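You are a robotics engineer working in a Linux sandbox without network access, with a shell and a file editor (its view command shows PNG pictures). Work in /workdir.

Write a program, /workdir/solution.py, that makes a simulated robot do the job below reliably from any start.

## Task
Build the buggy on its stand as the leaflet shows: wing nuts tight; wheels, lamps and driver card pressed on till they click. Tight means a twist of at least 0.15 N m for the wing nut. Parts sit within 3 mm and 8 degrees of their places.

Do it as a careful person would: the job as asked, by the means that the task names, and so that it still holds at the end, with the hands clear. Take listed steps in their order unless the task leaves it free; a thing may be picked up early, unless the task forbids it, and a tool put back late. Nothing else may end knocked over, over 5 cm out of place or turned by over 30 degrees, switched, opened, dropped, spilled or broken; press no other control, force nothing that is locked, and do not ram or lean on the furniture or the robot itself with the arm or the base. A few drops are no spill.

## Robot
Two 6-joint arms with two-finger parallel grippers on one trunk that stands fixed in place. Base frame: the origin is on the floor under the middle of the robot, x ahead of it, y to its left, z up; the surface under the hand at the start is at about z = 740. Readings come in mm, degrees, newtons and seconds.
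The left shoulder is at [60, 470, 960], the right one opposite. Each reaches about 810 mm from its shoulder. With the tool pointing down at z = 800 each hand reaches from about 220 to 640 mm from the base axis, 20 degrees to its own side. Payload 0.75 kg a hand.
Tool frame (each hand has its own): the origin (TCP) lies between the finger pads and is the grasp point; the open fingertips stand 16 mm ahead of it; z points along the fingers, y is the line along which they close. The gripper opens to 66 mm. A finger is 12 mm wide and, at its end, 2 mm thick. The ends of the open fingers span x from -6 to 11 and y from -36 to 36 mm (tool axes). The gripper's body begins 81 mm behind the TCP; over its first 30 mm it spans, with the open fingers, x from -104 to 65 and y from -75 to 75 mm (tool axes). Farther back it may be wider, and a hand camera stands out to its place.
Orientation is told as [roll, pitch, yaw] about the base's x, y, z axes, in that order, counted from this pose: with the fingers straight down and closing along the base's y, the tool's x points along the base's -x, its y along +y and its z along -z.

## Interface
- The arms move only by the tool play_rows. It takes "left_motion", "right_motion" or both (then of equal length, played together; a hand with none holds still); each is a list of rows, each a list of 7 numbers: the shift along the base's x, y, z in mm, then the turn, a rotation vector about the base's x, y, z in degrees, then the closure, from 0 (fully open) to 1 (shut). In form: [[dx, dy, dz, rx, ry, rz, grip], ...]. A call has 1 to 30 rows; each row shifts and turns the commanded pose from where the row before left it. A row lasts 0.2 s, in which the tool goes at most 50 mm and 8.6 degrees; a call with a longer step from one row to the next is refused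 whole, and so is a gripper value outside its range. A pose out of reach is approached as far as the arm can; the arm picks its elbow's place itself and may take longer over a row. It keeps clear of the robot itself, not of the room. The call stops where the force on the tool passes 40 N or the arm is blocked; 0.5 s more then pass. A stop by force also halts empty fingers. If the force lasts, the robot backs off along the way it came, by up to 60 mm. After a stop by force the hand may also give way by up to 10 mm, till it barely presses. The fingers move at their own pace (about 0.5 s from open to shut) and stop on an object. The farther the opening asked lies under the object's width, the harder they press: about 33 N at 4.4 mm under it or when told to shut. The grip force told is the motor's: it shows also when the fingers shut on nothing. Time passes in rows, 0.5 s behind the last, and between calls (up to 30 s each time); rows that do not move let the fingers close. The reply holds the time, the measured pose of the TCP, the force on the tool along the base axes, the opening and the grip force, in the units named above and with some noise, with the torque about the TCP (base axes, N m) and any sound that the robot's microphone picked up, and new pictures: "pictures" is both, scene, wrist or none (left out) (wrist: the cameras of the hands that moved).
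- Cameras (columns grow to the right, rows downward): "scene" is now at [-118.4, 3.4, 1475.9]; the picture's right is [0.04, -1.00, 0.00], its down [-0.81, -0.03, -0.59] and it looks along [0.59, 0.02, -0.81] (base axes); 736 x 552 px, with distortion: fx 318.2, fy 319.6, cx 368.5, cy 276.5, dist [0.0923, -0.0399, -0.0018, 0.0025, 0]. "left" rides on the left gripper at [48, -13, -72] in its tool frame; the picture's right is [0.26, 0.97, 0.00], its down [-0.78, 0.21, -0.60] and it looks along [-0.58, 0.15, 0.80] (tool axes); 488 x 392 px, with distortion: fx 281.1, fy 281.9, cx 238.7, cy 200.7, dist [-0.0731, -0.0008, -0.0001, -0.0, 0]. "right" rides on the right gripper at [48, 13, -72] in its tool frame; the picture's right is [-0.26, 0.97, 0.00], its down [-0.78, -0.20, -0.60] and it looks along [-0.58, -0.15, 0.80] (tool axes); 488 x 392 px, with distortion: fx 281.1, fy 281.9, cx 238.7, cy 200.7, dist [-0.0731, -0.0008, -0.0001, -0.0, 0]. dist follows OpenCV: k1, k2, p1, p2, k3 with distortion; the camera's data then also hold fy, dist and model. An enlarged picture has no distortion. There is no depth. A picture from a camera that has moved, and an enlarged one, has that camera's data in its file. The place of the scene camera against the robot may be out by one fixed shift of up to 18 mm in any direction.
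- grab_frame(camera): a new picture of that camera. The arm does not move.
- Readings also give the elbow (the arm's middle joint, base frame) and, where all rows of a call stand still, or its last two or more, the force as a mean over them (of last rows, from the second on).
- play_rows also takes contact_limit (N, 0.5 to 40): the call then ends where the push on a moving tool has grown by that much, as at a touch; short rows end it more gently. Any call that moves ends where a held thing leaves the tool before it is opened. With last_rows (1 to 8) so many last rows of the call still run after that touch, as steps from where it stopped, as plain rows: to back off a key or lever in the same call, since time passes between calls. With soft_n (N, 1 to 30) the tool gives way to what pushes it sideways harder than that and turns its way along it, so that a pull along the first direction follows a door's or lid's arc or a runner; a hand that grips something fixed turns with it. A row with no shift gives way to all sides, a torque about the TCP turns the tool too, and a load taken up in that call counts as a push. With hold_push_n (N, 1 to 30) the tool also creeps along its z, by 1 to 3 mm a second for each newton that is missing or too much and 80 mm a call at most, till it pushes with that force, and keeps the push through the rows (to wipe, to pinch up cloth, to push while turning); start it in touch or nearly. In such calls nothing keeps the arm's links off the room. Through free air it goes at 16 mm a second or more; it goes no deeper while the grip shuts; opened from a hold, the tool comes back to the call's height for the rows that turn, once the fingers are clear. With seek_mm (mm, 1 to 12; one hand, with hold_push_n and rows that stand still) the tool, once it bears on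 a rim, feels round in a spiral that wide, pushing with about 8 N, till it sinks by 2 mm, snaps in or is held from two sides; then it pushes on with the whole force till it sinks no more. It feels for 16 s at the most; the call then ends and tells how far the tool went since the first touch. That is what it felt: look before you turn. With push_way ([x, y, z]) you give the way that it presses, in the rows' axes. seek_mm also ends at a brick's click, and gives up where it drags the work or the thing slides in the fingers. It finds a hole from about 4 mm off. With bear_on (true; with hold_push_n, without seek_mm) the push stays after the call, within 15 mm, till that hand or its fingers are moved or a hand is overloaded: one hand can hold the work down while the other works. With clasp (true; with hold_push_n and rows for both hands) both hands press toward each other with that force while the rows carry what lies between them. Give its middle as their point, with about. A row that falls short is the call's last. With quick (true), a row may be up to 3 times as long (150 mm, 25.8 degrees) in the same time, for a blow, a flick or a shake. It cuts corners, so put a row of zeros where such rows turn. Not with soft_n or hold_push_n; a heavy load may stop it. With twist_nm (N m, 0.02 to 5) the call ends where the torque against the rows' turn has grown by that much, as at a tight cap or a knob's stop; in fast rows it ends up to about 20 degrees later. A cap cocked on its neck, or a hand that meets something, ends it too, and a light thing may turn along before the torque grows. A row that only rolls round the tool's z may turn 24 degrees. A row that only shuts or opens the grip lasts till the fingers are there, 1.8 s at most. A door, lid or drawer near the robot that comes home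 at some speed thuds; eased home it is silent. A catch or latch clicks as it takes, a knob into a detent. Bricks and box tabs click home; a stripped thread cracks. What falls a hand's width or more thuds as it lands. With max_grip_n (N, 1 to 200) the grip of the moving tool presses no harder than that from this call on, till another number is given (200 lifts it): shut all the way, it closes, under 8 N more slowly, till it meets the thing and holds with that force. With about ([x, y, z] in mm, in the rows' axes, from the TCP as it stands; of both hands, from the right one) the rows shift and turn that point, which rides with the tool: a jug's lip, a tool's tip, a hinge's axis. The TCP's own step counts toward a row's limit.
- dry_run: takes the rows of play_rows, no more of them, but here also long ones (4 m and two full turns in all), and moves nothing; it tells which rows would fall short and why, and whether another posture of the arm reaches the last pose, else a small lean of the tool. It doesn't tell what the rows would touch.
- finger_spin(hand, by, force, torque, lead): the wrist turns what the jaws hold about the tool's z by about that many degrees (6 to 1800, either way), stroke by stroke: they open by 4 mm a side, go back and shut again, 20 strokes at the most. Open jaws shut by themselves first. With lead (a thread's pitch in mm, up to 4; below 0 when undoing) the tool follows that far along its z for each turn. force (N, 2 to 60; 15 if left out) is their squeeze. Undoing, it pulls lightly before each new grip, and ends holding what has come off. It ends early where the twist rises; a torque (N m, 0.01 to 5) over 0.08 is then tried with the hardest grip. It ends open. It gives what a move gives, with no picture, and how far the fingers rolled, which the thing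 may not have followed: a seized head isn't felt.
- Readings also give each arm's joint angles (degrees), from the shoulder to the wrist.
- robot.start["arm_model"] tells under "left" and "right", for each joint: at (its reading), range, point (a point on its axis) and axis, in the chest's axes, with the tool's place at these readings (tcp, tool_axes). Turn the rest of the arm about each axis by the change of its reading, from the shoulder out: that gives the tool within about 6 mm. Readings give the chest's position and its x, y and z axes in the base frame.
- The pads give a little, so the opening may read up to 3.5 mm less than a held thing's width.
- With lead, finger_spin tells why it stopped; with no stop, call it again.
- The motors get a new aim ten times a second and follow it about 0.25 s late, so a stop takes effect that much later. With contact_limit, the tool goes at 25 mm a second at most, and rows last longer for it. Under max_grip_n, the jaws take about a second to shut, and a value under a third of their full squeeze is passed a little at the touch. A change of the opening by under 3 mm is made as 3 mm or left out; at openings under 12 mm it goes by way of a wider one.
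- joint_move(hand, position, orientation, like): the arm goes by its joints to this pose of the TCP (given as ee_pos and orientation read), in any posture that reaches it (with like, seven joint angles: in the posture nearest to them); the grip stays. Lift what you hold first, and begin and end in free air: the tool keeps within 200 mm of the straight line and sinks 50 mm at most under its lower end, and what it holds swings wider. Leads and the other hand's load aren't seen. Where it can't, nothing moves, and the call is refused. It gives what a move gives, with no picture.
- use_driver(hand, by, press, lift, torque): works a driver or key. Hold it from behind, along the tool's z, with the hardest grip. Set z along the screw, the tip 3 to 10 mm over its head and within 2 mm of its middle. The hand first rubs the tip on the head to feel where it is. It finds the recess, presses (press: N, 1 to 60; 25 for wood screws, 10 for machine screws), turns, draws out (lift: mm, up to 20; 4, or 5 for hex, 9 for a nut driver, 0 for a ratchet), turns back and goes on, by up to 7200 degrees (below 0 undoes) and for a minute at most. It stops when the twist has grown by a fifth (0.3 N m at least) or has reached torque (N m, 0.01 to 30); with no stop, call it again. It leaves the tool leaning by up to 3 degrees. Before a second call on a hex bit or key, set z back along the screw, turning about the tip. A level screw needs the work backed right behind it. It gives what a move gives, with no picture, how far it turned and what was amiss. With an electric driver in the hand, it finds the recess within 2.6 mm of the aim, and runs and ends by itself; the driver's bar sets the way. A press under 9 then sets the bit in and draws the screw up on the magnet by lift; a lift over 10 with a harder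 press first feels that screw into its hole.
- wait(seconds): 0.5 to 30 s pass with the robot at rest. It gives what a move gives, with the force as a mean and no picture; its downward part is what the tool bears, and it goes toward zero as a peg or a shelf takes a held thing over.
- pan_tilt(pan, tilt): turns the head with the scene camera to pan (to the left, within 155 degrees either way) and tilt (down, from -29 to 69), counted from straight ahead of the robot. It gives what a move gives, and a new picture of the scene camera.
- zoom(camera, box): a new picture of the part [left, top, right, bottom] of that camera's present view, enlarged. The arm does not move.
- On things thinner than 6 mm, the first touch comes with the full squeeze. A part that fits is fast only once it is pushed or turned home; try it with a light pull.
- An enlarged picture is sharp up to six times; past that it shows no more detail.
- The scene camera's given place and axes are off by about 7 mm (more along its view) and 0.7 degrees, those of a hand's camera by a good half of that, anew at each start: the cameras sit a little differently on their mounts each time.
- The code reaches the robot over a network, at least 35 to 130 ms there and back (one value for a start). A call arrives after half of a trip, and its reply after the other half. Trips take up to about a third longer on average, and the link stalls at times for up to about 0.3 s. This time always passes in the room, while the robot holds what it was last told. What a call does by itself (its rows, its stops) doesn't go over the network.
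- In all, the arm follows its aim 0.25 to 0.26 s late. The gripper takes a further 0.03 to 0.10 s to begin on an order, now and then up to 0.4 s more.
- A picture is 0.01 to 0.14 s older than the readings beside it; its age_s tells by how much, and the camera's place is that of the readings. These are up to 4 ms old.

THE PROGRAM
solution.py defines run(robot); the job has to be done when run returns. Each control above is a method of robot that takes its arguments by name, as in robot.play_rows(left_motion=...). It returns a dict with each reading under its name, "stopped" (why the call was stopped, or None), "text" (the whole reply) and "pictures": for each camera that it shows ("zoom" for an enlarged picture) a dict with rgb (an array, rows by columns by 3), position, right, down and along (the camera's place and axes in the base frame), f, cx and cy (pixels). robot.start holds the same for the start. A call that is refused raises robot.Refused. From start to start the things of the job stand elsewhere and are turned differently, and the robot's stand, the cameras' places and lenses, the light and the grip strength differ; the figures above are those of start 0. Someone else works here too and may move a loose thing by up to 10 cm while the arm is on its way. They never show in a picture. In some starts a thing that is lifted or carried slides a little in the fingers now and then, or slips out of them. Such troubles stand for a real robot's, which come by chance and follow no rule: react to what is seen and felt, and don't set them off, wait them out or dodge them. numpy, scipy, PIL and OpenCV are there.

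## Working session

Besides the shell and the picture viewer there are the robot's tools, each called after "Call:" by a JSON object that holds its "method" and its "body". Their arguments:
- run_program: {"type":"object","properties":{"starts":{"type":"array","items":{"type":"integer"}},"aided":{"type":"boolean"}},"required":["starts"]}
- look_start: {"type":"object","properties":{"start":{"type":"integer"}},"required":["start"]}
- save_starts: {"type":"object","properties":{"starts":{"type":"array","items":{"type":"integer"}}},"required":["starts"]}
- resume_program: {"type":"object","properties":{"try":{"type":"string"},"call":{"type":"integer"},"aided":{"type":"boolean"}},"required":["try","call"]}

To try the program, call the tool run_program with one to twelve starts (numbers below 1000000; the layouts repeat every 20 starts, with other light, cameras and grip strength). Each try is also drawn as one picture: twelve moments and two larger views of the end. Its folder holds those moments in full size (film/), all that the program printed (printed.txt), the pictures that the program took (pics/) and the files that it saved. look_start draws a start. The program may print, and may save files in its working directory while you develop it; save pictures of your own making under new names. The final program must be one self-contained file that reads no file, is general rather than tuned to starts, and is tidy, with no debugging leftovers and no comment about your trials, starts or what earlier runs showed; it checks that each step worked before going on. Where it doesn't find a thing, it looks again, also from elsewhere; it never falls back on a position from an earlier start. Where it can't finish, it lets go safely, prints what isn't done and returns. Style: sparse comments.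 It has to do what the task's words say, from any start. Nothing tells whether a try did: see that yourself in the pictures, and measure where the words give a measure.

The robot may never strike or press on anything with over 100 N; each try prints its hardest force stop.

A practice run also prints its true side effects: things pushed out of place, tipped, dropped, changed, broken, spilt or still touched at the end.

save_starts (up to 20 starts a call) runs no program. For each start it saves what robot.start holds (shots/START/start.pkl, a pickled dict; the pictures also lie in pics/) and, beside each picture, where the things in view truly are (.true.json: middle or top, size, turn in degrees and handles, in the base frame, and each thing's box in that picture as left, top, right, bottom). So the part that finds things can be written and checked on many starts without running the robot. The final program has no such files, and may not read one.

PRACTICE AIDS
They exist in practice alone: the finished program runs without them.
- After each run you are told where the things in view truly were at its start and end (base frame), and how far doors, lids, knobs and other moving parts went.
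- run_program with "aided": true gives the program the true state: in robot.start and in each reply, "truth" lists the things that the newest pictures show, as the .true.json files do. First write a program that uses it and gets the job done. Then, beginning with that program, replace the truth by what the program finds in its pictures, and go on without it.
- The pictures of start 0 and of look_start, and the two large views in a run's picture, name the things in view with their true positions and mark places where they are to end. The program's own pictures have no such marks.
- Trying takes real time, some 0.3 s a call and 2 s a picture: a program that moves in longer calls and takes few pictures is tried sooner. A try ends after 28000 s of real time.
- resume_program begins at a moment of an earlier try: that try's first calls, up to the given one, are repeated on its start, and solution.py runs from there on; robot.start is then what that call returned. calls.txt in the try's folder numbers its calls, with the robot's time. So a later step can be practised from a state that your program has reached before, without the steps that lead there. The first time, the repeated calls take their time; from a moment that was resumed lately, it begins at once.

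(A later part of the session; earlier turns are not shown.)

```bash
cd /workdir && cat src/30_vision.py src/45_hand.py
```

```text
# ---------------------------------------------------------------- vision

# Brightness counts for less than hue, so that shadows make weak edges.
TONE = np.array([[0.29, 0.29, 0.29], [0.71, 0.0, -0.71], [-0.41, 0.82, -0.41]])
BLACK = 14.0


def camera_pose(pic):
    u, _, vt = np.linalg.svd(np.array([pic['right'], pic['down'], pic['along']], float).T)
    return pose(pic['position'], u @ vt)


class View:
    """A picture without distortion, and the pose T of its camera."""

    def __init__(self, pic, T=None):
        rgb = np.ascontiguousarray(pic['rgb'])
        self.h, self.w = rgb.shape[:2]
        self.f, self.c = float(pic['f']), vec(pic['cx'], pic['cy'])
        self.valid = np.ones((self.h, self.w), np.uint8)
        if pic.get('dist') is not None:
            K = np.array([[self.f, 0, self.c[0]], [0, pic.get('fy', self.f), self.c[1]], [0, 0, 1]])
            new = np.array([[self.f, 0, self.c[0]], [0, self.f, self.c[1]], [0, 0, 1]])
            maps = cv2.initUndistortRectifyMap(K, vec(*pic['dist']), None, new, (self.w, self.h), cv2.CV_32FC1)
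            rgb = cv2.remap(rgb, *maps, cv2.INTER_CUBIC, borderMode=cv2.BORDER_REPLICATE)
            self.valid = cv2.remap(self.valid, *maps, cv2.INTER_NEAREST)
        self.rgb = rgb
        self.smooth = cv2.GaussianBlur(rgb.astype(np.float32), (0, 0), 0.8)
        self.T = camera_pose(pic) if T is None else T

    def project(self, P):
        Q = (np.asarray(P, float) - self.T[:3, 3]) @ self.T[:3, :3]
        return Q[..., :2] * self.f / np.maximum(Q[..., 2:], 1e-3) + self.c, Q[..., 2]

    def rays(self, uv):
        D = np.c_[(np.atleast_2d(uv) - self.c) / self.f, np.ones(len(np.atleast_2d(uv)))]
        return D / np.linalg.norm(D, axis=1)[:, None] @ self.T[:3, :3].T

    def on_level(self, uv, z):
        D = self.rays(uv)
        return self.T[:3, 3] + D * ((z - self.T[2, 3]) / D[:, 2])[:, None]

    def inside(self, uv, margin=0):
        return ((uv >= margin) & (uv <= vec(self.w, self.h) - 1 - margin)).all(-1)

    def sample(self, uv):
        uv = np.asarray(uv, np.float32)
        return cv2.remap(self.smooth, uv[..., 0], uv[..., 1], cv2.INTER_LINEAR, borderMode=cv2.BORDER_REPLICATE)


class Edges:
    """Visible edge points of the movers in a view, and how well each fits at every sideways offset."""

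    def __init__(self, view, movers, others, reach, count):
        self.view, self.n = view, 0
        eye = view.T[:3, 3]
        rows = []
        for k, (s, T) in enumerate(movers):
            to = apply(inv(T), eye) - s.a
            f1, f2 = (to * s.n1).sum(1) > 0, (to * s.n2).sum(1) > 0
            i = np.nonzero(np.where(s.smooth, f1 != f2, f1 | f2))[0]
            rows.append(np.c_[apply(T, s.a[i]), apply(T, s.b[i]), s.trust[i], s.line[i], np.full(len(i), k), i])
        E = np.concatenate(rows)
        (ua, za), (ub, zb) = view.project(E[:, :3]), view.project(E[:, 3:6])
        keep = (za > 15) & (zb > 15) & (view.inside(ua) | view.inside(ub) | view.inside((ua + ub) / 2))
        E, along = E[keep], (ub - ua)[keep]
        length = np.linalg.norm(along, axis=1)
        share = length * np.where(E[:, 7], 0.5, 1.0)
        if share.sum() < 30:
            return
        ends = np.cumsum(share)
        gap = max(2.5, ends[-1] / (2 * count))
        at = np.arange(gap / 2, ends[-1], gap)
        i = np.searchsorted(ends, at)
        part = 1 - (ends[i] - at) / share[i]
        E, tangent = E[i], along[i] / length[i, None]
        P = E[:, :3] + (E[:, 3:6] - E[:, :3]) * part[:, None]
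        uv, depth = view.project(P)
        normal = tangent[:, ::-1] * (1, -1)
        line = E[:, 7] > 0
        off = np.where(line, 3.0, 1.3)[:, None] * normal
        dist, colour, who = cast(movers + others, eye, view.rays(np.r_[uv, uv - off, uv + off]))
        n = len(P)
        tone = np.log(colour + BLACK) @ TONE.T
        expect = tone[2 * n:] - tone[n:2 * n]
        strength = np.linalg.norm(expect, axis=1)
        own = (who[n:2 * n] == E[:, 8]) | (who[2 * n:] == E[:, 8])
        keep = view.inside(uv, 3) & own & (dist[:n] > np.linalg.norm(P - eye, axis=1) - 0.4)
        keep &= np.where(line, (strength < 0.05) & (depth < 2.2 * view.f), strength > 0.1)
        keep[keep] = view.valid[uv[keep, 1].astype(int), uv[keep, 0].astype(int)] > 0
        self.n = int(keep.sum())
        if not self.n:
            return
        self.P, self.uv, self.normal, self.line = P[keep], uv[keep], normal[keep], line[keep]
        self.owner, self.edge, self.part = E[keep, 8].astype(int), E[keep, 9].astype(int), part[keep]
        self.reach = reach
        self.weight = E[keep, 6] * np.where(self.line, 0.8, np.minimum(1, strength[keep] / 0.55) ** 2)
        self.rate(tangent[keep], expect[keep], strength[keep], depth[keep])

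    def rate(self, tangent, expect, strength, depth):
        steps = np.arange(-self.reach - 4, self.reach + 5)
        grid = self.uv[:, None] + steps[:, None] * self.normal[:, None]
        rgb = sum(self.view.sample(grid + t * tangent[:, None]) for t in (-1.5, 0, 1.5)) / 3 + BLACK
        way = expect / np.maximum(strength, 1e-6)[:, None]
        log = np.log(rgb)
        jump = (log[:, 6:-2] - log[:, 2:-6]) @ TONE.T
        good = np.einsum('nsc,nc->ns', jump, way)
        size = np.linalg.norm(jump, axis=2) + 1e-6
        score = np.minimum(1, np.maximum(good, 0) / np.clip(0.45 * strength, 0.1, 0.5)[:, None]) * (good / size) ** 2
        mix = (way @ TONE)[:, None] / (rgb[:, 6:-2] + rgb[:, 2:-6])
        d = rgb[:, 2:] - rgb[:, :-2]
        left, mid, right = [(d[:, 2 + j:d.shape[1] - 4 + j] * mix).sum(2) for j in range(3)]
        if self.line.any():
            grey = log[self.line] @ vec(0.45, 0.4, 0.15)
            m = grey.shape[1]
            wide = (self.view.f / depth[self.line] > 3)[:, None]
            rise = np.where(wide, grey[:, 4:-4] - np.maximum(grey[:, :-8], grey[:, 8:]),
                            grey[:, 4:-4] - np.maximum(grey[:, 2:-6], grey[:, 6:-2]))
            score[self.line] = np.clip((rise - 0.008) / 0.04, 0, 1)
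            left[self.line], mid[self.line], right[self.line] = [grey[:, 3 + j:m - 5 + j] for j in range(3)]
        peak = (mid >= left) & (mid > right) & self.view.inside(grid[:, 4:-4], 1)
        self.score = np.where(peak, score, 0).astype(np.float32)
        self.offset = steps[4:-4] + np.clip(0.5 * (right - left) / np.maximum(2 * mid - left - right, 1e-9), -0.5, 0.5)

    def slopes(self):
        """Sideways picture motion of each point, in pixels for a shift along the world's axes."""
        v = self.view
        Q = (self.P - v.T[:3, 3]) @ v.T[:3, :3]
        return np.c_[self.normal, -(self.normal * Q[:, :2]).sum(1) / Q[:, 2]] * (v.f / Q[:, 2:]) @ v.T[:3, :3].T

    def jacobian(self, about):
        g = self.slopes()
        return np.c_[g, np.cross(self.P - about, g) * RAD]


def search(score, weight, J, start, rng):
    """The best of many guesses z (in prior deviations) for edges that move by J (z - start)."""
    reach = score.shape[1] // 2
    rows = np.arange(len(J))[:, None] * (2 * reach + 3)
    scale = np.sqrt((J ** 2).sum(1) @ weight / weight.sum())
    best, size = start[None], np.eye(6)
    _, sv, vt = np.linalg.svd(J * np.sqrt(weight / weight.sum())[:, None], full_matrices=False)
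    for blur, guesses in ((max(scale / 4, 1.5), 1500), (max(scale / 8, 1.2), 900), (max(scale / 16, 1.0), 900), (1.0, 600)):
        k = np.exp(-0.5 * (np.arange(-reach, reach + 1)[:, None] - np.arange(-reach, reach + 1)) ** 2 / blur ** 2)
        soft = np.minimum(score @ k.astype(np.float32), 1)
        soft = np.pad((soft - soft.mean(1, keepdims=True)) * weight[:, None].astype(np.float32), ((0, 0), (1, 1))).ravel()
        for _ in range(2):
            z = np.r_[best, best[rng.integers(len(best), size=guesses)] + rng.normal(size=(guesses, 6)) @ size]
            at = np.clip(np.rint(J @ (z - start).T), -reach - 1, reach + 1).astype(int) + reach + 1
            value = soft[rows + at].sum(0) / weight.sum() - 0.004 * (z ** 2).sum(1)
            best = z[np.argsort(-value)[:12]]
            size = np.minimum(0.7, 0.8 * blur / np.maximum(sv, 1e-9))[:, None] * vt
    return best[0]


class Fit:
    def __init__(self, M, quality=0.0, points=0, cov=None):
        self.M, self.quality, self.points, self.cov = M, quality, points, cov


def track(views, movers, others, about, prior, count=500, wide=True, z=np.zeros(6)):
    """The motion M of the movers that best lays their edges on the views; prior is a covariance root."""
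    rng = np.random.default_rng(0)
    fit = Fit(np.eye(4), cov=prior @ prior.T)
    for stage in range(0 if wide else 1, 3):
        d = prior @ z
        M = motion(d, about)
        moved = [(s, M @ T) for s, T in movers]
        reach = 6
        if stage == 0:
            eye = views[0].T[:3, 3]
            far = max(40.0, min(norm(apply(T, s.centre) - eye) for s, T in movers))
            arm = min(max(norm(apply(T, s.centre) - about) + s.radius for s, T in movers), far)
            sway = np.abs(prior[:3]).max() + np.abs(prior[3:]).max() * RAD * arm
            reach = int(np.clip(3 * sway * max(v.f for v in views) / far, 8, 90))
        found = [e for e in (Edges(v, moved, others, reach, count) for v in views) if e.n]
        if sum(e.n for e in found) < 12:
            return fit
        J = np.concatenate([e.jacobian(about + d[:3]) for e in found]) @ prior
        score, offset, weight = [np.concatenate([getattr(e, k) for e in found]) for k in ('score', 'offset', 'weight')]
        start = z.copy()
        if stage == 0:
            z = search(score, weight, J, start, rng)
        rows = np.arange(len(J))
        for width in ((3.0, 2.0, 1.5), (2.5, 1.5, 1.0, 1.0), (1.2, 0.9, 0.8))[stage]:
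            miss = offset - (J @ (z - start))[:, None]
            pull = score * np.exp(-0.5 * (miss / width) ** 2)
            pick = pull.argmax(1)
            w = pull[rows, pick] * weight
            # Errors of neighbouring points are alike, so many points count as few.
            w = w * min(1.0, 60 / max(w.sum(), 1e-6)) / 0.6 ** 2
            H = J.T @ (J * w[:, None]) + np.eye(6)
            z = z + np.linalg.solve(H, J.T @ (w * miss[rows, pick]) - z)
        met = (score * np.exp(-0.5 * (miss / 1.5) ** 2)).max(1)
        fit = Fit(motion(prior @ z, about), float(met @ weight / weight.sum()), float(weight.sum()),
                  prior @ np.linalg.inv(H) @ prior.T)
    return fit
# ---------------------------------------------------------------- gripper and arm geometry

TIP = vec(4.2, 0, 16)
WIDE = 66.0
LENS = vec(48, 0, -72)
UPPER, FORE, HAND, CROOK = math.hypot(59.55, 300), 300.0, 199.75, math.degrees(math.atan2(59.55, 300))
LIMITS = np.array([[-175, 175], [-104, 70], [2, 178], [-175, 175], [10, 126], [-175, 175]], float)


def make_finger(s):
    blade = Solid([[(-0.9, 0, 16), (9.2, 0, 16), (9.2, s * 1.5, 16), (-0.9, s * 1.5, 16)],
                   [(-19.6, s * 5.2, -33), (18.4, s * 5.2, -33), (18.4, s * 23.5, -33), (-19.6, s * 23.5, -33)]], GRIPPER)
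    blade.smooth[:] = True
    bulge = [(-19.9, -33), (18.4, -33), (27, -40), (31, -48), (27, -57), (-24, -57), (-29, -48)]
    return Shape([blade, prism(bulge, s * 5, s * 29, GRIPPER, 'y', trust=0), box(-22, 21, s * 6, s * 28, -74, -57, GRIPPER, trust=0)])


FINGERS = {s: make_finger(s) for s in BOTH}
PALM = Shape([box(-22, 20, -75, 75, -102, -73, GRIPPER), box(-33, 20, -60, 60, -102, -90, GRIPPER),
              box(38, 68, -28, 28, -96, -66, GRIPPER), box(18, 60, -22, 22, -120, -90, GRIPPER),
              box(-38, 18, -20, 20, -134, -100, GRIPPER), box(-115, -38, -24, 24, -140, -93, GRIPPER),
              box(-28, 28, -36, 36, -230, -134, GRIPPER)])
FINGER_SKIN = np.concatenate([skin(s, gap) for s, gap in zip(FINGERS[1].solids, (3.5, 9, 12))])
PALM_SKIN = np.concatenate([skin(s, 14) for s in PALM.solids])


def hand_points(opening):
    one = FINGER_SKIN + Y * opening / 2
    return np.r_[one, one * (1, -1, 1), PALM_SKIN]


# The farther from the fingertips, the less well a point's place is known.
HAND_SLACK = np.clip((10 - hand_points(0)[:, 2]) * 0.055, 0, 7)


def finger_things(T, opening):
    return [(FINGERS[s], T @ pose(s * Y * opening / 2)) for s in BOTH]


def clearance(points, things, slack=0.0, enough=8.0):
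    """The least distance from the points, less their slack, to the things; no more than `enough`."""
    least, reach = enough, enough + np.max(slack)
    slack = np.broadcast_to(slack, len(points))
    lo, hi = points.min(0) - reach, points.max(0) + reach
    for shape, T in things:
        c = apply(T, shape.centre)
        if norm(c - np.clip(c, lo, hi)) > shape.radius:
            continue
        P = (points - T[:3, 3]) @ T[:3, :3]
        near = ((P > shape.lo - reach) & (P < shape.hi + reach)).all(1)
        if not near.any():
            continue
        P, give = P[near], slack[near]
        for j in np.nonzero(((shape.los < P.max(0) + reach) & (shape.his > P.min(0) - reach)).all(1))[0]:
            s = shape.solids[j]
            least = min(least, ((P @ s.n.T - s.d).max(1) - give).min())
    return float(least)


def about_z(a):
    c, s = math.cos(a * RAD), math.sin(a * RAD)
    return np.array([[c, -s, 0], [s, c, 0], [0, 0, 1]])


def about_y(a):
    c, s = math.cos(a * RAD), math.sin(a * RAD)
    return np.array([[c, 0, s], [0, 1, 0], [-s, 0, c]])


def forward(side, q):
    """The tool's pose in the base frame, and its Jacobian about the TCP for degrees."""
    shoulder = vec(60, 470 * side, 960)
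    A = about_z(-side * q[0])
    B = A @ about_y(q[1])
    C = B @ about_y(q[2])
    D = C @ about_z(-side * q[3])
    R = D @ about_y(q[4]) @ about_z(-side * q[5])
    elbow = shoulder + B @ vec(59.55, 0, 300)
    wrist = elbow + C[:, 2] * FORE
    tcp = wrist + R[:, 2] * HAND
    axes = np.array([-side * Z, A[:, 1], A[:, 1], -side * C[:, 2], D[:, 1], -side * R[:, 2]])
    levers = tcp - np.array([shoulder, shoulder, elbow, wrist, wrist, wrist])
    return pose(tcp, R), np.c_[np.cross(axes, levers) * RAD, axes].T


def inverse(side, T):
    """Joint angles for one or many tool poses in the base frame, and the wrist's distance from the shoulder."""
    R = T[..., :3, :3]
    W = T[..., :3, 3] - R[..., 2] * HAND - vec(60, 470 * side, 960)
    d = np.linalg.norm(W, axis=-1)
    az, dip = np.arctan2(W[..., 1], W[..., 0]), np.arccos(W[..., 2] / d)
    a = np.arccos(np.clip((UPPER ** 2 + d ** 2 - FORE ** 2) / (2 * UPPER * d), -1, 1))
    b = np.arccos(np.clip((FORE ** 2 + d ** 2 - UPPER ** 2) / (2 * FORE * d), -1, 1))
    ca, sa, cb, sb = [v[..., None] for v in (np.cos(az), np.sin(az), np.cos(dip + b), np.sin(dip + b))]
    u, v, w = ca * R[..., 0, :] + sa * R[..., 1, :], ca * R[..., 1, :] - sa * R[..., 0, :], R[..., 2, :]
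    u, w = cb * u - sb * w, sb * u + cb * w
    q = [-side * az, dip - a - CROOK * RAD, a + b + CROOK * RAD, -side * np.arctan2(v[..., 2], u[..., 2]),
         np.arccos(np.clip(w[..., 2], -1, 1)), -side * np.arctan2(w[..., 1], -w[..., 0])]
    return np.stack(q, -1) / RAD, d


def within(q, d, margin=0.0, reach=603.0):
    return ((q >= LIMITS[:, 0] + margin) & (q <= LIMITS[:, 1] - margin)).all(-1) & (d < reach)
```

```bash
cd /workdir && cat src/70_arm.py src/75_cell.py
```

```text
# ---------------------------------------------------------------- the arms

class Trouble(Exception):
    """A step cannot go on as it was planned."""


class Bearings:
    """A Kalman filter for the board's pose and for what each arm's readings miss."""
    ARM = np.r_[1.2, 1.2, 1.5, 2.5, 2.5, 2.5, 3, 3, 4, 0.7, 0.7, 0.7, 0.5, 1.2, 0.4, 2, 2, 2]
    DRIFT = vec(0.5, 0.5, 0.5, 0.15, 0.15, 0.15)

    def __init__(self, board):
        self.start, self.x = board, np.zeros(54)
        self.P = np.diag(np.r_[10, 10, 6, 0.5, 0.5, 1, self.ARM, self.DRIFT, self.ARM, self.DRIFT] ** 2)

    def own(self, side):
        return np.arange(24) + (6 if side > 0 else 30)

    def board(self, x=None):
        return motion((self.x if x is None else x)[:6], self.start[:3, 3]) @ self.start

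    def tool(self, side, q, x=None):
        """The true tool pose on the board at these joint readings."""
        e = (self.x if x is None else x)[self.own(side)]
        upper, fore = math.sin((q[1] + CROOK) * RAD), math.sin((q[1] + q[2]) * RAD)
        sag = np.r_[0, e[12] * (upper + 0.6 * fore - 1), e[13] * (fore - 0.9), e[14] * forward(side, q)[1][2, 3:5] / RAD / HAND, 0]
        T = shifted(forward(side, q + e[:6] + sag)[0], e[15:18]) @ pose(e[6:9], rot(e[9:12]))
        return inv(self.board(x)) @ motion(e[18:], T[:3, 3]) @ T

    def drift(self, side, way):
        """Forgets the local part of an arm's error as its joints travel."""
        i, keep = self.own(side)[18:], math.exp(-way / 30)
        self.x[i] *= keep
        self.P[i] *= keep
        self.P[:, i] *= keep
        self.P[i, i] += (1 - keep ** 2) * self.DRIFT ** 2

    def jolt(self, shift):
        self.P[[0, 1, 5], [0, 1, 5]] += vec(shift, shift, shift / 5) ** 2

    def doubt(self, side, q, about):
        """How the tool's pose about a point depends on the state, and its covariance."""
        T, H = self.tool(side, q), np.zeros((6, 54))
        for i in np.r_[:6, self.own(side)]:
            H[:, i] = between(T, self.tool(side, q, self.x + 0.01 * np.eye(54)[i]), about) / 0.01
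        return H, H @ self.P @ H.T

    def learn(self, H, before, change, after):
        gain = self.P @ H.T @ np.linalg.inv(before)
        self.x += gain @ change
        self.P += gain @ (after - before) @ gain.T


class Play:
    """Each joint rests anywhere within `band` of its aim less `lead`; both are learnt as the arm moves."""
    SCATTER = vec(0.07, 0.14, 0.14, 0.05, 0.07, 0.08)

    def __init__(self):
        self.lead, self.band = vec(0, -0.3, -0.7, 0, 0, 0), vec(0.38, 0.8, 0.58, 0.12, 0.1, 0.28)
        self.P = np.array([np.diag([0.4, 0.2 * b]) ** 2 for b in self.band])

    def rest(self, q, aim, lead=None):
        middle = aim - (self.lead if lead is None else lead)
        return np.clip(q, middle - self.band, middle + self.band)

    def aims(self, q, aim, path):
        """The aims that lead the joints from q through a path."""
        found = []
        for goal in path:
            share = np.clip((goal - q) / self.SCATTER, -1, 1)
            aim = goal + (aim - q) * (1 - abs(share)) + self.lead * abs(share) + self.band * share
            q = self.rest(q, aim)
            found.append(aim)
        return found

    def forget(self, amount):
        self.P[:, 0, 0] += (amount * vec(0.3, 1, 0.7, 0.4, 0.4, 0.3)) ** 2

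    def learn(self, before, aims, after):
        q, way, edge = before, np.zeros(6), aims[-1].copy()
        for aim in aims:
            step = self.rest(q, aim) - q
            q, way, edge = q + step, np.where(abs(step) > 1e-6, np.sign(step), way), np.where(abs(step) > 1e-6, aim, edge)
        self.forget(0.04 + 0.025 * norm((after - before)[1:3]))
        for j in range(6):
            if way[j] == 0 and abs(after[j] - before[j]) > 1.5 * self.SCATTER[j]:
                way[j] = np.sign(after[j] - before[j])
            if way[j]:
                h = vec(1, way[j])
                gain = self.P[j] @ h / (h @ self.P[j] @ h + self.SCATTER[j] ** 2)
                miss = edge[j] - after[j] - self.lead[j] - way[j] * self.band[j]
                self.lead[j] += gain[0] * miss
                self.band[j] = max(0.03, self.band[j] + gain[1] * miss)
                self.P[j] -= np.outer(gain, h @ self.P[j])


def line(A, B, pace, turn=6.0):
    """Poses from A to B, in steps of no more than `pace` mm and `turn` degrees."""
    d = between(A, B)
    n = int(max(norm(d[:3]) / pace, norm(d[3:]) / turn)) + 1
    return [motion(d * (k + 1) / n, A[:3, 3]) @ A for k in range(n)]


class Arm:
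    """One arm with its gripper and camera. Tool poses are true poses on the board unless they are readings or aims."""

    def __init__(self, cell, name, side):
        self.cell, self.name, self.side, self.play = cell, name, side, Play()
        self.aim = self.q = self.mount = self.part = self.grasp = None
        self.closure, self.width, self.synced, self.parked = 0.0, 0.0, False, False

    def hear(self, reply):
        angles = Rotation.from_euler('xyz', reply[self.name + '_orientation'], degrees=True)
        self.read = pose(reply[self.name + '_ee_pos'], angles.as_matrix() @ DOWN)
        q = inverse(self.side, self.read)[0]
        if self.q is not None and self.cell.bearings:
            self.cell.bearings.drift(self.side, norm((q - self.q) * (1, 1, 1, 1, 1, 0.3)))
        self.q, self.opening = q, reply[self.name + '_grip_width']
        self.force, self.moment = vec(*reply[self.name + '_contact_force']), vec(*reply[self.name + '_moment'])

    @property
    def board(self):
        return self.cell.bearings.board()

    @property
    def tool(self):
        return self.cell.bearings.tool(self.side, self.q)

    @property
    def load(self):
        """The pose of the part in the hand."""
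        return self.tool @ inv(self.grasp)

    def joints(self, T):
        """The joint readings at which the tool is at T."""
        read = self.board @ T
        for _ in range(3):
            q = inverse(self.side, read)[0]
            read = forward(self.side, q)[0] @ inv(self.cell.bearings.tool(self.side, q)) @ T
        return inverse(self.side, read)[0]

    def body(self, T=None):
        """The hand, and what it holds, as things."""
        T = self.tool if T is None else T
        held = [(self.part.kind.shape, T @ inv(self.grasp))] if self.part else []
        return finger_things(T, max(self.opening, self.width if self.part else 0)) + held

    def send(self, aims, free=True, **options):
        """Plays rows through these aims. Returns the reason for a stop, if there was one."""
        poses = [self.aim]
        for T in aims:
            poses += line(poses[-1], T, 48, 8.4)
        for k in range(0, len(poses) - 1, 30):
            piece, before = poses[k:k + 31], self.q
            rows = [[*map(float, between(A, B)), self.closure] for A, B in zip(piece, piece[1:])]
            reply = self.cell.call('play_rows', pictures='none', **{self.name + '_motion': rows}, **options)
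            self.aim, self.parked = piece[-1], False
            dev.move(self, before, piece, free, options)  #dev
            if reply['stopped'] or 'hold_push_n' in options:
                self.aim, self.synced = self.read, False
                self.play.forget(1.0)
                return reply['stopped']
            if free:
                self.play.learn(before, list(inverse(self.side, np.array(piece[1:]))[0]), self.q)
        return None

    def follow(self, path, **options):
        aims = self.play.aims(self.q, inverse(self.side, self.aim)[0], path)
        return self.send([forward(self.side, np.clip(q, *LIMITS.T - vec(2, -2)[:, None]))[0] for q in aims], **options)

    def sync(self):
        """Gives the arm a known aim, near where it stands."""
        if not self.synced:
            self.aim = forward(self.side, self.q + self.play.lead)[0]
            angles = Rotation.from_matrix(self.aim[:3, :3] @ DOWN).as_euler('xyz', degrees=True)
            self.cell.call('joint_move', hand=self.name, position=self.aim[:3, 3].tolist(), orientation=angles.tolist())
            self.synced = True

    def glide(self, *goals, pace=12.0, **options):
        """Goes straight through these poses."""
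        poses = [self.tool]
        for T in goals:
            poses += line(poses[-1], T, pace)
        return self.follow([self.joints(T) for T in poses[1:]], **options)

    def steps(self, corners):
        path = []
        for a, b in zip(corners, corners[1:]):
            d = forward(self.side, (a + b) / 2)[1] @ (b - a)
            n = math.ceil(max(norm(d[:3]) / 40, norm(d[3:]) / 7.2, 1e-6))
            path += [a + (b - a) * (k + 1) / n for k in range(n)]
        return path

    def route(self, goal, things):
        """Joint readings from here to a goal, as high over the things as need be."""
        points = hand_points(max(self.opening, WIDE * (1 - self.closure)))[::2]
        if self.part:
            points = np.r_[points, apply(inv(self.grasp), self.part.kind.outline)]

        def room(q):
            return clearance(apply(self.cell.bearings.tool(self.side, q), points), things, 0, 22)

        best, first, last = None, room(self.q), room(goal)
        for lift in (0, 4, 8, 13, 19, 26):
            up = vec(0, -lift, 0, 0, lift, 0)
            path = self.steps([self.q, np.clip(self.q + up, *LIMITS.T), np.clip(goal + up, *LIMITS.T), goal])
            gone = np.cumsum([norm((forward(self.side, b)[1] @ (b - a)) * (1, 1, 1, 2, 2, 2)) for a, b in zip([self.q] + path, path)])
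            want = np.minimum(21, np.minimum(first - 1 + 0.2 * gone, last - 1 + 0.2 * (gone[-1] - gone)))
            short = max(w - room(q) for w, q in zip(want, path))
            if best is None or short < best[0] - 1:
                best = short, path
            if short <= 0:
                break
        return best[1]

    def travel(self, T):
        """Goes to a pose in free air, clear of everything on the way."""
        other = self.cell.other(self)
        if not other.parked and not other.part and other.closure < 1:
            other.park()
        self.go(self.joints(T))

    def go(self, goal):
        self.sync()
        other = self.cell.other(self)
        if self.cell.bearings:
            path = self.route(goal, self.cell.obstacles() + other.body() + [(PALM, other.tool)])
        else:
            path = self.steps([self.q, goal])
        before = ([self.q] + path)[-2]
        stopped = self.follow(path[:-1] + [before + (goal - before) * k for k in (0.6, 0.9, 1)])
        if stopped:
            raise Trouble(f'the {self.name} arm was stopped: {stopped}')

    def park(self):
        self.go(inverse(self.side, pose((330, 490 * self.side, 1030), DOWN))[0])
        self.parked = True

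    def nudge(self, T, points, way=None, **options):
        """Shifts the aim so that some points, which ride with the tool, come near where they are at tool pose T.

        Errors along `way` count less. The aim is not turned, as small turns of it are followed badly.
        """
        tool, aim = self.tool, inverse(self.side, self.aim)[0]
        J = forward(self.side, self.q)[1]
        J = np.r_[tool[:3, :3] @ self.read[:3, :3].T @ J[:3], tool[:3, :3] @ self.read[:3, :3].T @ J[3:]]
        weigh = (np.eye(3) if way is None else np.eye(3) - 0.65 * np.outer(way, way)) / math.sqrt(len(points))
        A = np.concatenate([weigh @ (J[:3] + np.cross(J[3:].T * RAD, p - tool[:3, 3]).T) for p in points] + [0.15 * J[3:]])
        want = np.concatenate([weigh @ (apply(T @ inv(tool), p) - p) for p in points] + [0.15 * between(tool, T)[3:]])
        steer = np.linalg.inv(forward(self.side, aim)[1])[:, :3]
        rng = np.random.default_rng(0)
        leads = rng.normal(size=(6, 6)) * self.play.SCATTER * 0.7
        leads = self.play.lead + np.r_[leads, -leads][:, None]
        now = self.play.rest(self.q, aim, leads)
        best = np.array([np.zeros(3), T[:3, 3] - tool[:3, 3]])
        for size in (7, 3, 1, 0.3):
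            u = np.r_[best, best[rng.integers(len(best), size=600)] + rng.normal(size=(600, 3)) * size]
            moved = self.play.rest(now, aim + u @ steer.T, leads) - now
            cost = ((moved @ A.T - want) ** 2).sum(2).mean(0) + 0.001 * (u ** 2).sum(1)
            best = u[np.argsort(cost)[:8]]
        return self.send(line(self.aim, shifted(self.aim, best[0]), 6), **options)

    def grip(self, opening):
        self.closure = float(np.clip(1 - opening / WIDE, 0, 1))
        parked = self.parked
        self.send([self.aim], free=False)
        self.parked = parked

    def picture(self):
        pic = self.cell.call('zoom', camera=self.name, box=[0, 0, *self.frame])['pictures']['zoom']
        return View(pic, self.tool @ self.mount)

    def calibrate(self, pic):
        """Finds where the camera sits on the hand, from the fingers in its picture."""
        self.frame = pic['rgb'].shape[1::-1]
        self.mount = inv(self.read) @ camera_pose(pic)
        view, fingers = View(pic, self.mount), finger_things(np.eye(4), self.opening)
        fit = track([view], fingers, [], self.mount[:3, 3], spread(4, 0.6))
        dev.note('mount', self.name, between(np.eye(4), fit.M, self.mount[:3, 3]), fit.quality)  #dev
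        if fit.quality > 0.5:
            self.mount = inv(fit.M) @ self.mount

    def look(self):
        """Takes a picture, and learns from the board in it where the hand is."""
        cell, bearings = self.cell, self.cell.bearings
        view = self.picture()
        bearings.drift(self.side, 1.5)
        about = view.T[:3, 3].copy()
        calm, rng, best = bearings.P.copy(), np.random.default_rng(0), None
        for trial, jolt in enumerate((0, 0, 0, 3, 3, 8, 8, 0, 0, 8)):
            bearings.P = calm.copy()
            bearings.jolt(jolt)
            H, doubt = bearings.doubt(self.side, self.q, about)
            fit = track([view], cell.fixed(), cell.things()[2:] + self.body(), about, np.linalg.cholesky(doubt),
                        z=rng.normal(size=6) * (trial > 0))
            if best is None or fit.quality > best[0].quality + 0.05:
                best = fit, H, doubt, bearings.P
            if fit.quality > 0.45 or fit.points < 40:
                break
        fit, H, doubt, P = best
        dev.note('look', self.name, -between(np.eye(4), fit.M, about), np.sqrt(np.diag(doubt)), fit.quality, fit.points, trial)  #dev
        view.sure = fit.quality > 0.33 and fit.points >= 40
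        bearings.P = P if view.sure else calm
        if view.sure:
            bearings.learn(H, doubt, between(view.T, inv(fit.M) @ view.T), fit.cov)
            view.T = self.tool @ self.mount
        return view
# ---------------------------------------------------------------- the workplace

KINDS = [MOTOR, WHEEL, BAR, CARD, LAMP, MAST, BATTERY, BUMPER, NUT]


class Part:
    def __init__(self, kind, T):
        self.kind, self.T, self.seat, self.failures = kind, T, None, []


class Cell:
    """The robot, and what is known of the things before it."""

    def __init__(self, robot):
        self.robot, self.bearings, self.chassis = robot, None, ON_STAND
        self.parts, self.seats = [], make_seats()
        self.arms = [Arm(self, 'left', 1), Arm(self, 'right', -1)]
        for arm in self.arms:
            arm.hear(robot.start)
            arm.calibrate(robot.start['pictures'][arm.name])

    def call(self, name, **args):
        try:
            reply = getattr(self.robot, name)(**args)
        except self.robot.Refused as refusal:
            dev.count(None)  #dev
            raise Trouble(f'{name} was refused: {refusal}')
        dev.count(reply)  #dev
        if 'left_ee_pos' in reply:
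            self.reply = reply
            for arm in self.arms:
                arm.hear(reply)
        return reply

    def other(self, arm):
        return self.arms[arm is self.arms[0]]

    def fixed(self):
        return [(BOARD, np.eye(4)), (CHASSIS, self.chassis)]

    def things(self, but=None):
        held = [but] + [arm.part for arm in self.arms]
        return self.fixed() + [(p.kind.shape, p.T) for p in self.parts if p not in held]

    def obstacles(self, but=None):
        return self.things(but) + [(ROOM, np.eye(4)), (TRUNK, inv(self.bearings.board()))]

    def loose(self, kind):
        return [p for p in self.parts if p.kind is kind and not p.seat]

    def overview(self):
        """A sharp view of the whole board from the head, with both arms out of the way."""
        for arm in self.arms:
            if not arm.parked:
                arm.park()
        for pan, tilt in ((3, 48), (-8, 42), (12, 54)):
            pic = self.call('pan_tilt', pan=pan, tilt=tilt)['pictures']['scene']
            whole = View(pic)
            board = mat_pose(whole)
            if board is not None:
                break
        else:
            raise Trouble('the mat is not to be seen')
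        uv = whole.project(apply(board, [(x, y, z) for x, z in ((-225, -9), (215, 90)) for y in (-560, 580)]))[0]
        lo, hi = np.maximum(uv.min(0), 0), np.minimum(uv.max(0), (whole.w, whole.h))
        size = vec(4 / 3, 1) * max(hi[1] - lo[1], (hi[0] - lo[0]) / 3.8)
        boxes = [np.r_[x, lo[1], x + size[0], min(lo[1] + size[1], whole.h)] for x in np.linspace(lo[0], hi[0] - size[0], 3)]
        view = mosaic([self.call('zoom', camera='scene', box=[int(n) for n in b])['pictures']['zoom'] for b in boxes])
        camera, view.T = view.T, inv(board) @ view.T
        for prior in (spread(6, (0.8, 0.8, 0.6)), spread(2, 0.3)):
            view.T = inv(track([view], self.fixed(), [], vec(0, 0, 0), prior, 900).M) @ view.T
        self.bearings = self.bearings or Bearings(camera @ inv(view.T))
        return view

    def survey(self):
        """Finds the loose parts anew."""
        view = self.overview()
        self.parts = [p for p in self.parts if p.seat]
        finder = Finder(view, self.things())
        for kind in KINDS:
            wanted = sum(s.kind is kind and not s.part for s in self.seats)
            found = finder.find(kind, wanted) if wanted else []
            if 0 < len(found) < wanted:
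                found += finder.find(kind, wanted - len(found))
            self.parts += [Part(kind, T) for T in found]
        dev.snap(view, self.things()[2:], self.fixed(), 'survey')  #dev

    def vantage(self, arm, point, far):
        """An easy tool pose from which the hand's camera sees a point at that distance, and its cost."""
        towards = point - inv(arm.board)[:3] @ vec(60, 470 * arm.side, 960, 1)
        bearing, sight = math.atan2(towards[1], towards[0]) / RAD, unit(TIP + Z * 25 - arm.mount[:3, 3])
        found = []
        for yaw in (bearing, bearing - 45, bearing + 45):
            for lean in (0, 15, 30, 45, 60):
                for roll in (0, 45, -45, 90, -90, 160):
                    R = about_z(yaw) @ about_y(-lean) @ DOWN @ about_z(roll)
                    T = pose(point - R @ (arm.mount[:3, 3] + sight * far), R)
                    found.append((float(strain(arm, T)) + norm(between(arm.tool, T)[3:]) / 150, len(found), T))
        for cost, _, T in sorted(found):
            if np.isfinite(cost) and clearance(apply(T, hand_points(WIDE)), self.obstacles(), 0, 20) > 15:
                return T, cost
        return None, np.inf

    def orient(self, arm):
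        """Lets an arm find its bearings by the chassis."""
        for far in (260, 200, 320):
            T = self.vantage(arm, apply(self.chassis, vec(-40, 0, 0)), far)[0]
            if T is not None:
                arm.travel(T)
                if arm.look().sure and arm.look().sure:
                    return
        raise Trouble(f'the {arm.name} hand does not see the chassis')
```

```bash
cd /workdir && cat src/60_plan.py src/80_skills.py src/90_main.py
```

```text
# ---------------------------------------------------------------- planning

# What stands round the board: the leaflet, the cloth and the wall; and the robot's own trunk, in the base frame.
ROOM = Shape([box(200, 400, -290, 290, TABLE_Z, 320, WHITE), box(130, 400, -650, -450, TABLE_Z, 50, TEAL),
              box(-400, 500, 670, 800, TABLE_Z, 800, WHITE)])
TRUNK = Shape([box(-300, 180, -650, 650, 700, 835, DARK)] + [rod((60, 470 * s), 85, 835, 1000, DARK) for s in BOTH])
REGRASP = 5.0


class Grasps:
    """All the ways to pinch a kind of part: tool poses in the part's frame, widths and costs."""
    made = {}

    def __init__(self, kind):
        poses, widths, costs = [], [], []
        for point, axis, width, past in kind.pinches:
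            first = unit(np.cross(axis, X if abs(axis[2]) > 0.9 else Z))
            for y in (axis, -axis):
                for R in turns(axis, 7.5):
                    R = np.array([np.cross(y, R @ first), y, R @ first]).T
                    G = pose(point - R @ (TIP - Z * past), R)
                    if clearance(apply(G, hand_points(width + 1)), [(kind.shape, np.eye(4))], HAND_SLACK * 0.3) > 0:
                        aside = norm(point - kind.shape.solids[0].centre) / kind.shape.radius
                        poses.append(G)
                        widths.append(width)
                        costs.append(2.0 * aside ** 2 + 4.0 * (np.abs(axis).max() < 0.99 and kind is not MAST) + (0 if kind.axis is None else 1.0 * (R[:, 2] @ kind.axis) ** 2))
        self.G, self.width, self.cost = np.array(poses), np.array(widths), np.array(costs)

    @classmethod
    def of(cls, kind):
        if kind not in cls.made:
            cls.made[kind] = cls(kind)
        return cls.made[kind]


def strain(arm, T):
    """How awkward these tool poses are for an arm: infinite where it cannot take them."""
    q, d = inverse(arm.side, arm.board @ T)
    sight = -(T[..., 2, :3] @ unit(TIP - LENS))
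    cost = (np.maximum(d - 545, 0) / 24) ** 2 + (np.maximum(0.8 - sight, 0) / 0.2) ** 2 + 1.5 * (1 + T[..., 2, 2])
    cost += (np.maximum(25 - q[..., 4], 0) / 8) ** 2 + (np.maximum(abs(q[..., 5]) - 110, 0) / 50) ** 2
    return np.where(within(q, d, vec(6, 6, 6, 20, 6, 17), 597), cost, np.inf)


def off_ground(T, floor):
    """Whether the fingertips and the palm's corners stay over a flat."""
    corners = np.r_[PALM.points, [(x, y, 16) for x in (-1, 9) for y in (-5, 5)]]
    return (T[..., 2, :3] @ corners.T + T[..., 2, 3:]).min(-1) > floor


class Stance:
    """A tool pose at a part, with the opening and the way by which the empty fingers come or go."""

    def __init__(self, T, opening, back, room):
        self.T, self.opening, self.back, self.room = T, opening, back, room


def stance(arm, T, width, own, things, way=None, travel=8.0):
    """The roomiest stance at tool pose T, or None. The part, held, moves `travel` against `way` from there."""
    def room(U, opening, against):
        return clearance(apply(U, hand_points(opening)), against, HAND_SLACK, 4)

    carried = shifted(T, -travel * (-Z if way is None else way))
    least = min(room(T, width + 5, things), 4 if way is None else room(carried, width + 1, things))
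    if least < 0.7 or not np.isfinite(strain(arm, carried)):
        return None
    for opening in (min(width + 16, WIDE), min(width + 10, WIDE), width + 5):
        if opening > width + 5 and room(T, opening, things) < least - 0.7:
            continue
        for back in (Z, unit(Z - T[:3, 2]), -T[:3, 2]):
            if all(room(shifted(T, back * d), opening, things + own) > 1.0 for d in (7, 16, 30)):
                return Stance(T, opening, back, least)
    return None


class Leg:
    """One carry: the arm takes the part as at `take` and leaves it at the pose `to` as at `leave`."""

    def __init__(self, arm, width, take, leave, to, last, cost):
        self.arm, self.width, self.take, self.leave, self.to, self.last, self.cost = arm, width, take, leave, to, last, cost


def free_spots(kind, things):
    """Poses in which a part can be set down on the mat."""
    spots = [vec(x, y, 0) for x, ys in ((-133, (0, 60, 130, 210, 300)), (-60, (95, 180, 280, 370)), (20, (110, 190, 270)))
             for y in {s * y for y in ys for s in BOTH}]
    found = []
    for rest, R in enumerate(kind.rests[:kind.steady]):
        upright = [S for S in kind.twins if R[2, :3] @ S[:3, :3] @ R[2, :3] > 0.99]
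        outline = apply(R, kind.outline)
        outline = outline[outline[:, 2] < outline[:, 2].min() + 12] * (1, 1, 0) + Z * 6
        for at in spots:
            roomy = clearance((at + Z * 6)[None], things, 0, 99) > kind.shape.radius + 12
            for yaw in np.arange(0, 360 / len(upright), 15):
                P = apply(pose(at, about_z(yaw)), outline)
                if (np.abs(P[:, :2]) < MAT - 3).all() and (roomy or clearance(P, things) > 5.9):
                    found.append(lying(kind, rest, at, yaw))
    return np.array(found).reshape(-1, 4, 4)


def plan(kind, start, goals, way, travel, arms, things, grasps=None, shun=lambda arm, T: 0):
    """The first leg of the easiest way to bring a part from `start` to one of the goals, by regrasps if need be.

    With `grasps`, the part is in the first arm's hand in that one way.
    """
    table = Grasps.of(kind)
    G, width, extra = table.G, table.width, table.cost
    if grasps is not None:
        G, width, extra = np.r_[G, [grasps[0]]], np.r_[width, grasps[1]], np.r_[extra, 0]
    places, rows = [], []

    def add(poses, nodes, floor):
        poses, nodes = np.repeat(poses, len(kind.twins), 0) @ np.tile(kind.twins, (len(poses), 1, 1)), np.repeat(nodes, len(kind.twins))
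        levels, group = np.unique(poses[:, 2].round(3), axis=0, return_inverse=True)
        for j in range(len(levels)):
            i = np.nonzero(group == j)[0]
            k = np.nonzero(off_ground(poses[i[0]] @ G, floor))[0]
            T = poses[i, None] @ G[k]
            for a, arm in enumerate(arms):
                cost = strain(arm, T) + extra[k] / 2
                ii, kk = np.nonzero(np.isfinite(cost))
                rows.append(np.c_[len(places) + i[ii], nodes[i[ii]], a * len(G) + k[kk], cost[ii, kk]])
        places.extend(poses)

    seen = {}

    def check(row):
        place, node, (a, k) = places[int(row[0])], int(row[1]), divmod(int(row[2]), len(G))
        T = place @ G[k]
        key = (a, node, *T[:3].round(1).ravel())
        if key not in seen:
            seen[key] = stance(arms[a], T, width[k], [(kind.shape, place)], things, *((way, travel + 3) if node == 1 else ()))
        return seen[key]

    add(np.array(goals), np.ones(len(goals)), 0)
    if grasps is None:
        add(start[None], np.zeros(1), TABLE_Z)
    else:
        rows.append(np.array([[0, 0, len(G) - 1, 0]]))
    best = None
    for regrasps in (False, True):
        if regrasps:
            spots = free_spots(kind, things)
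            add(spots, np.arange(len(spots)) + 2, 1.0)
        E = np.concatenate(rows)
        node, key, cost = E[:, 1].astype(int), E[:, 2].astype(int), E[:, 3].copy()
        cost[node > 1] += REGRASP / 2
        checked = (node == 0) & (grasps is not None)
        while True:
            path, total = cheapest(node, key, cost)
            todo = [i for i in path if not checked[i]]
            if not todo or (best and total >= best.cost):
                break
            alike = [np.nonzero((node == node[i]) & ~checked & (np.abs(cost - cost[i]) < 1e-6))[0] for i in todo]
            for i in np.unique(np.concatenate(alike)):
                s, checked[i] = check(E[i]), True
                cost[i] += np.inf if s is None else 0.35 * (4 - s.room) ** 1.5 + (shun(arms[key[i] // len(G)], s.T) if node[i] == 0 else 0)
        if path and not todo and (best is None or total < best.cost):
            a, k = divmod(key[path[0]], len(G))
            take = None if grasps is not None else check(E[path[0]])
            best = Leg(arms[a], width[k], take, check(E[path[1]]), places[int(E[path[1], 0])], len(path) == 2, total)
            best.info = [(arms[key[i] // len(G)].name[0], round(cost[i], 1), E[i]) for i in path], places, G
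        if best and best.cost < REGRASP + 3:
            break
    return best


def cheapest(node, key, cost):
    """The cheapest chain of entries from node 0 to node 1; entries with the same key are joined by a carry."""
    value = np.full(max(node.max(initial=0), 1) + 1, np.inf)
    value[1] = 0
    for _ in range(3 if len(value) > 2 else 1):
        onward = np.full(key.max(initial=0) + 1, np.inf)
        landing = np.where(node > 0, cost + value[node], np.inf)
        np.minimum.at(onward, key, landing)
        leaving = cost + onward[key]
        value[:] = np.inf
        np.minimum.at(value, node, leaving)
        value[1] = 0
    path, at = [], 0
    while at != 1 and np.isfinite(value[0]) and len(path) < 6:
        i = np.where(node == at, leaving, np.inf).argmin()
        j = np.where(key == key[i], landing, np.inf).argmin()
        path, at = path + [i, j], node[j]
    return path, value[0]
# ---------------------------------------------------------------- skills

def follow_part(cell, arm, view, part, shift, turn):
    """Refines the pose of a part that lies free. Returns how well it fits."""
    kind, around = part.kind, cell.things(part)
    level = settle(kind, part.T, around)[1]
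    fit = track([view], [(kind.shape, part.T)], around + arm.body(), apply(part.T, kind.shape.centre),
                leeway(kind, level, shift, turn), 300)
    dev.note('part', kind.name, between(part.T, fit.M @ part.T), fit.quality, fit.points)  #dev
    dev.snap(view, [(kind.shape, fit.M @ part.T)], around + arm.body(), 'part')  #dev
    if fit.quality > 0.4 and fit.points > 20:
        part.T = fit.M @ part.T
        return True
    return False


def follow_load(cell, arm, view, shift=1.0, turn=3.0):
    """Refines the pose of the part in the hand. Returns whether it is seen there."""
    kind, tool = arm.part.kind, arm.tool
    prior = spread((shift, 0.3 * shift, shift), (0.3 * turn, turn, 0.3 * turn), tool[:3, :3])
    around = cell.things() + arm.body()[:2]
    fit = track([view], [(kind.shape, arm.load)], around, apply(tool, TIP), prior, 300)
    dev.note('load', between(np.eye(4), inv(tool) @ fit.M @ tool, TIP), fit.quality, fit.points)  #dev
    if fit.quality > 0.4 and fit.points > 20:
        arm.grasp = inv(fit.M @ arm.load) @ tool
        return True
    return False


def follow_chassis(cell, arm, view, about):
    """The chassis has a little play on its stand."""
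    around = [t for t in cell.things() if t[0] is not CHASSIS] + arm.body()
    fit = track([view], [(CHASSIS, cell.chassis)], around, about, spread((0.5, 0.5, 0.25), (0.15, 0.15, 0.25)), 400, False)
    dev.note('chassis', between(ON_STAND, fit.M @ cell.chassis, about), fit.quality, fit.points)  #dev
    return fit.M @ cell.chassis if fit.quality > 0.3 else cell.chassis


def goals_of(cell, seat):
    return [shifted(cell.chassis @ seat.T, -seat.way * seat.drop)]


def make_plan(cell, part, seat, arm=None, near=None):
    def shun(arm, T):
        cost = sum(6 for a, U in part.failures if a is arm and norm(between(T, U) * (1, 1, 1, 0.3, 0.3, 0.3)) < 8)
        return cost + (0 if near is None else min(1.5, norm(between(near, T)) / 15))

    arms = [arm, cell.other(arm)] if arm else cell.arms
    return plan(part.kind, part.T, goals_of(cell, seat), seat.way, seat.travel - seat.drop, arms, cell.obstacles(part),
                (arm.grasp, arm.width) if arm else None, shun)


def settle_at(arm, T, points, way, tolerance, tries=4):
    for _ in range(tries):
        off = apply(T @ inv(arm.tool), points) - points
        along = off @ way
        if np.linalg.norm(off - np.outer(along, way), axis=1).max() < tolerance and abs(along).max() < 1.5 * tolerance:
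            return True
        stopped = arm.nudge(T, points, way)
        if stopped:
            raise Trouble(stopped)
    return False


def pick(cell, part, seat):
    """Takes a part in the way that suits its seat. Returns the arm that holds it."""
    leg = make_plan(cell, part, seat)
    for _ in range(4):
        if leg is None:
            raise Trouble(f'there is no way to take the {part.kind.name}')
        arm, take = leg.arm, leg.take
        dev.note('leg', seat.name, arm.name, leg.cost, leg.last, 'lean', angle(take.T[:3, 2], -Z), 'open', take.opening, take.back)  #dev
        arm.closure = 1 - take.opening / WIDE
        over = shifted(take.T, take.back * 28 + Z * 8)
        if norm(between(arm.tool, over)) > 12:
            arm.travel(over)
        if not follow_part(cell, arm, arm.look(), part, 3, 8):
            raise Trouble(f'the {part.kind.name} is not where it was')
        leg = make_plan(cell, part, seat, near=take.T)
        if leg and leg.arm is arm and norm(between(take.T, leg.take.T)) < 14:
            break
    take, grasp = leg.take, inv(part.T) @ leg.take.T
    arm.closure = 1 - take.opening / WIDE
    arm.glide(shifted(take.T, take.back * 22), shifted(take.T, take.back * 9))
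    if not follow_part(cell, arm, arm.look(), part, 1.2, 3):
        raise Trouble(f'the {part.kind.name} is not where it was')
    T = part.T @ grasp
    arm.glide(T, pace=5)
    settle_at(arm, T, apply(T, TIP)[None], take.back, 1.0)
    dev.note('pinch off', between(T, arm.tool))  #dev
    off = apply(inv(T), apply(arm.tool, TIP)) - TIP
    arm.grip(0)
    dev.note('width', arm.opening, leg.width)  #dev
    if not leg.width - 4.5 < arm.opening < leg.width + 2.5:
        arm.grip(take.opening)
        arm.glide(shifted(arm.tool, take.back * 30))
        raise Trouble(f'the {part.kind.name} was not caught')
    arm.part, arm.width, arm.grasp = part, leg.width, grasp @ pose(off * (1, 0, 1))
    arm.glide(shifted(arm.tool, Z * 30), pace=8)
    view = arm.look()
    follow_load(cell, arm, view, 1.5, 4)
    dev.snap(view, arm.body()[2:], cell.things() + arm.body()[:2], 'held')  #dev
    return arm


def let_go(arm, stance):
    part = arm.part
    part.T = arm.load
    arm.grip(stance.opening)
    arm.part = None
    arm.glide(shifted(arm.tool, stance.back * 8), shifted(arm.tool, stance.back * 30), pace=8)


def set_down(cell, arm, leg):
    part, to = arm.part, leg.to
    arm.travel(shifted(to, Z * 22) @ arm.grasp)
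    follow_load(cell, arm, arm.look())
    arm.glide(shifted(to, Z * 6) @ arm.grasp, shifted(to, Z * -0.5) @ arm.grasp, pace=5)
    let_go(arm, leg.leave)
    part.T = settle(part.kind, part.T, cell.things(part))[0]
    follow_part(cell, arm, arm.look(), part, 2, 5)


def nearest_goal(kind, goal, T):
    """The pose nearest to T in which a part is at its goal."""
    best = max(goal @ kind.twins, key=lambda U: np.trace(U[:3, :3].T @ T[:3, :3]))
    if kind.axis is not None:
        axis = best[:3, :3] @ kind.axis
        best = motion(np.r_[0, 0, 0, axis * (between(best, T)[3:] @ axis)], best[:3, 3]) @ best
    return best


def insert(cell, arm, seat, leg):
    part, kind, way = arm.part, arm.part.kind, seat.way
    goal = leg.to
    inward = goal[:3, :3].T @ way
    keys = vec(*kind.keys) + inward * (kind.shape.points @ inward).max()

    def measure():
        nonlocal goal
        view = arm.look()
        follow_load(cell, arm, view)
        chassis = follow_chassis(cell, arm, view, goal[:3, 3])
        goal = nearest_goal(kind, chassis @ seat.T, arm.load)
        dev.snap(view, arm.body()[2:] + [(CHASSIS, chassis)], [t for t in cell.things() if t[0] is not CHASSIS] + arm.body()[:2], 'ins')  #dev
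        return state('seen')

    def state(tag=''):
        off = apply(arm.load, keys) - apply(goal, keys)
        out = -off @ way
        dev.note('  ', tag, 'aside', (off + np.outer(out, way)).ravel(), 'out', out - seat.travel, 'turn', between(goal, arm.load)[3:], 'F', arm.force)  #dev
        return np.linalg.norm(off + np.outer(out, way), axis=1).max(), out

    def at(out):
        return shifted(goal, -way * out) @ arm.grasp

    def nudge(out):
        arm.nudge(at(out), apply(arm.load, keys), way)
        return state('nudge')

    arm.travel(shifted(shifted(goal, -way * (seat.travel - seat.drop + 8)), Z * 16) @ arm.grasp)
    measure()
    for attempt in range(6):
        arm.glide(at(seat.travel + 7), at(seat.travel + 3), pace=5)
        aside, out = measure()
        if norm(between(goal, arm.load)[3:]) > 1.2:
            arm.glide(at(seat.travel + 3))
            aside, out = measure()
        for _ in range(6):
            if aside < 0.6 and out.max() < seat.travel + 3:
                break
            aside, out = nudge(seat.travel + 1.5)
        nudge(seat.travel - 3)
        aside, out = measure()
        if out.max() < seat.travel - 1.2:
            break
    else:
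        raise Trouble(f'the {seat.name} does not go in')
    arm.glide(at(seat.drop - 2), pace=4)
    measure()
    let_go(arm, leg.leave)
    view = arm.look()
    fit = track([view], [(kind.shape, goal)], cell.things(part) + arm.body(), goal[:3, 3], spread(1.5, 2), 300)
    part.T = fit.M @ goal
    dev.note('PLACED', seat.name, between(goal, part.T), fit.quality)  #dev
    dev.snap(view, [(kind.shape, part.T)], cell.things(part) + arm.body(), 'placed')  #dev
    part.seat, seat.part = seat, part


def mount(cell, seat):
    goal = cell.chassis @ seat.T
    part = min(cell.loose(seat.kind), key=lambda p: norm(p.T[:3, 3] - goal[:3, 3]))
    for _ in range(4):
        arm = pick(cell, part, seat)
        leg = make_plan(cell, part, seat, arm)
        if leg is None:
            raise Trouble('no way on')
        if leg.last:
            return insert(cell, arm, seat, leg)
        set_down(cell, arm, leg)
# ---------------------------------------------------------------- the job

def run(robot):
    cell = dev.resume(robot, globals())  #dev
    if cell is None:  #dev
        cell = Cell(robot)
        cell.survey()
        for arm in cell.arms[::-1]:
            cell.orient(arm)
        dev.checkpoint(cell, 'start')  #dev
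    for seat in cell.seats[:dev.UPTO]:
        if not seat.part:
            mount(cell, seat)
            dev.checkpoint(cell, seat.name)  #dev
```

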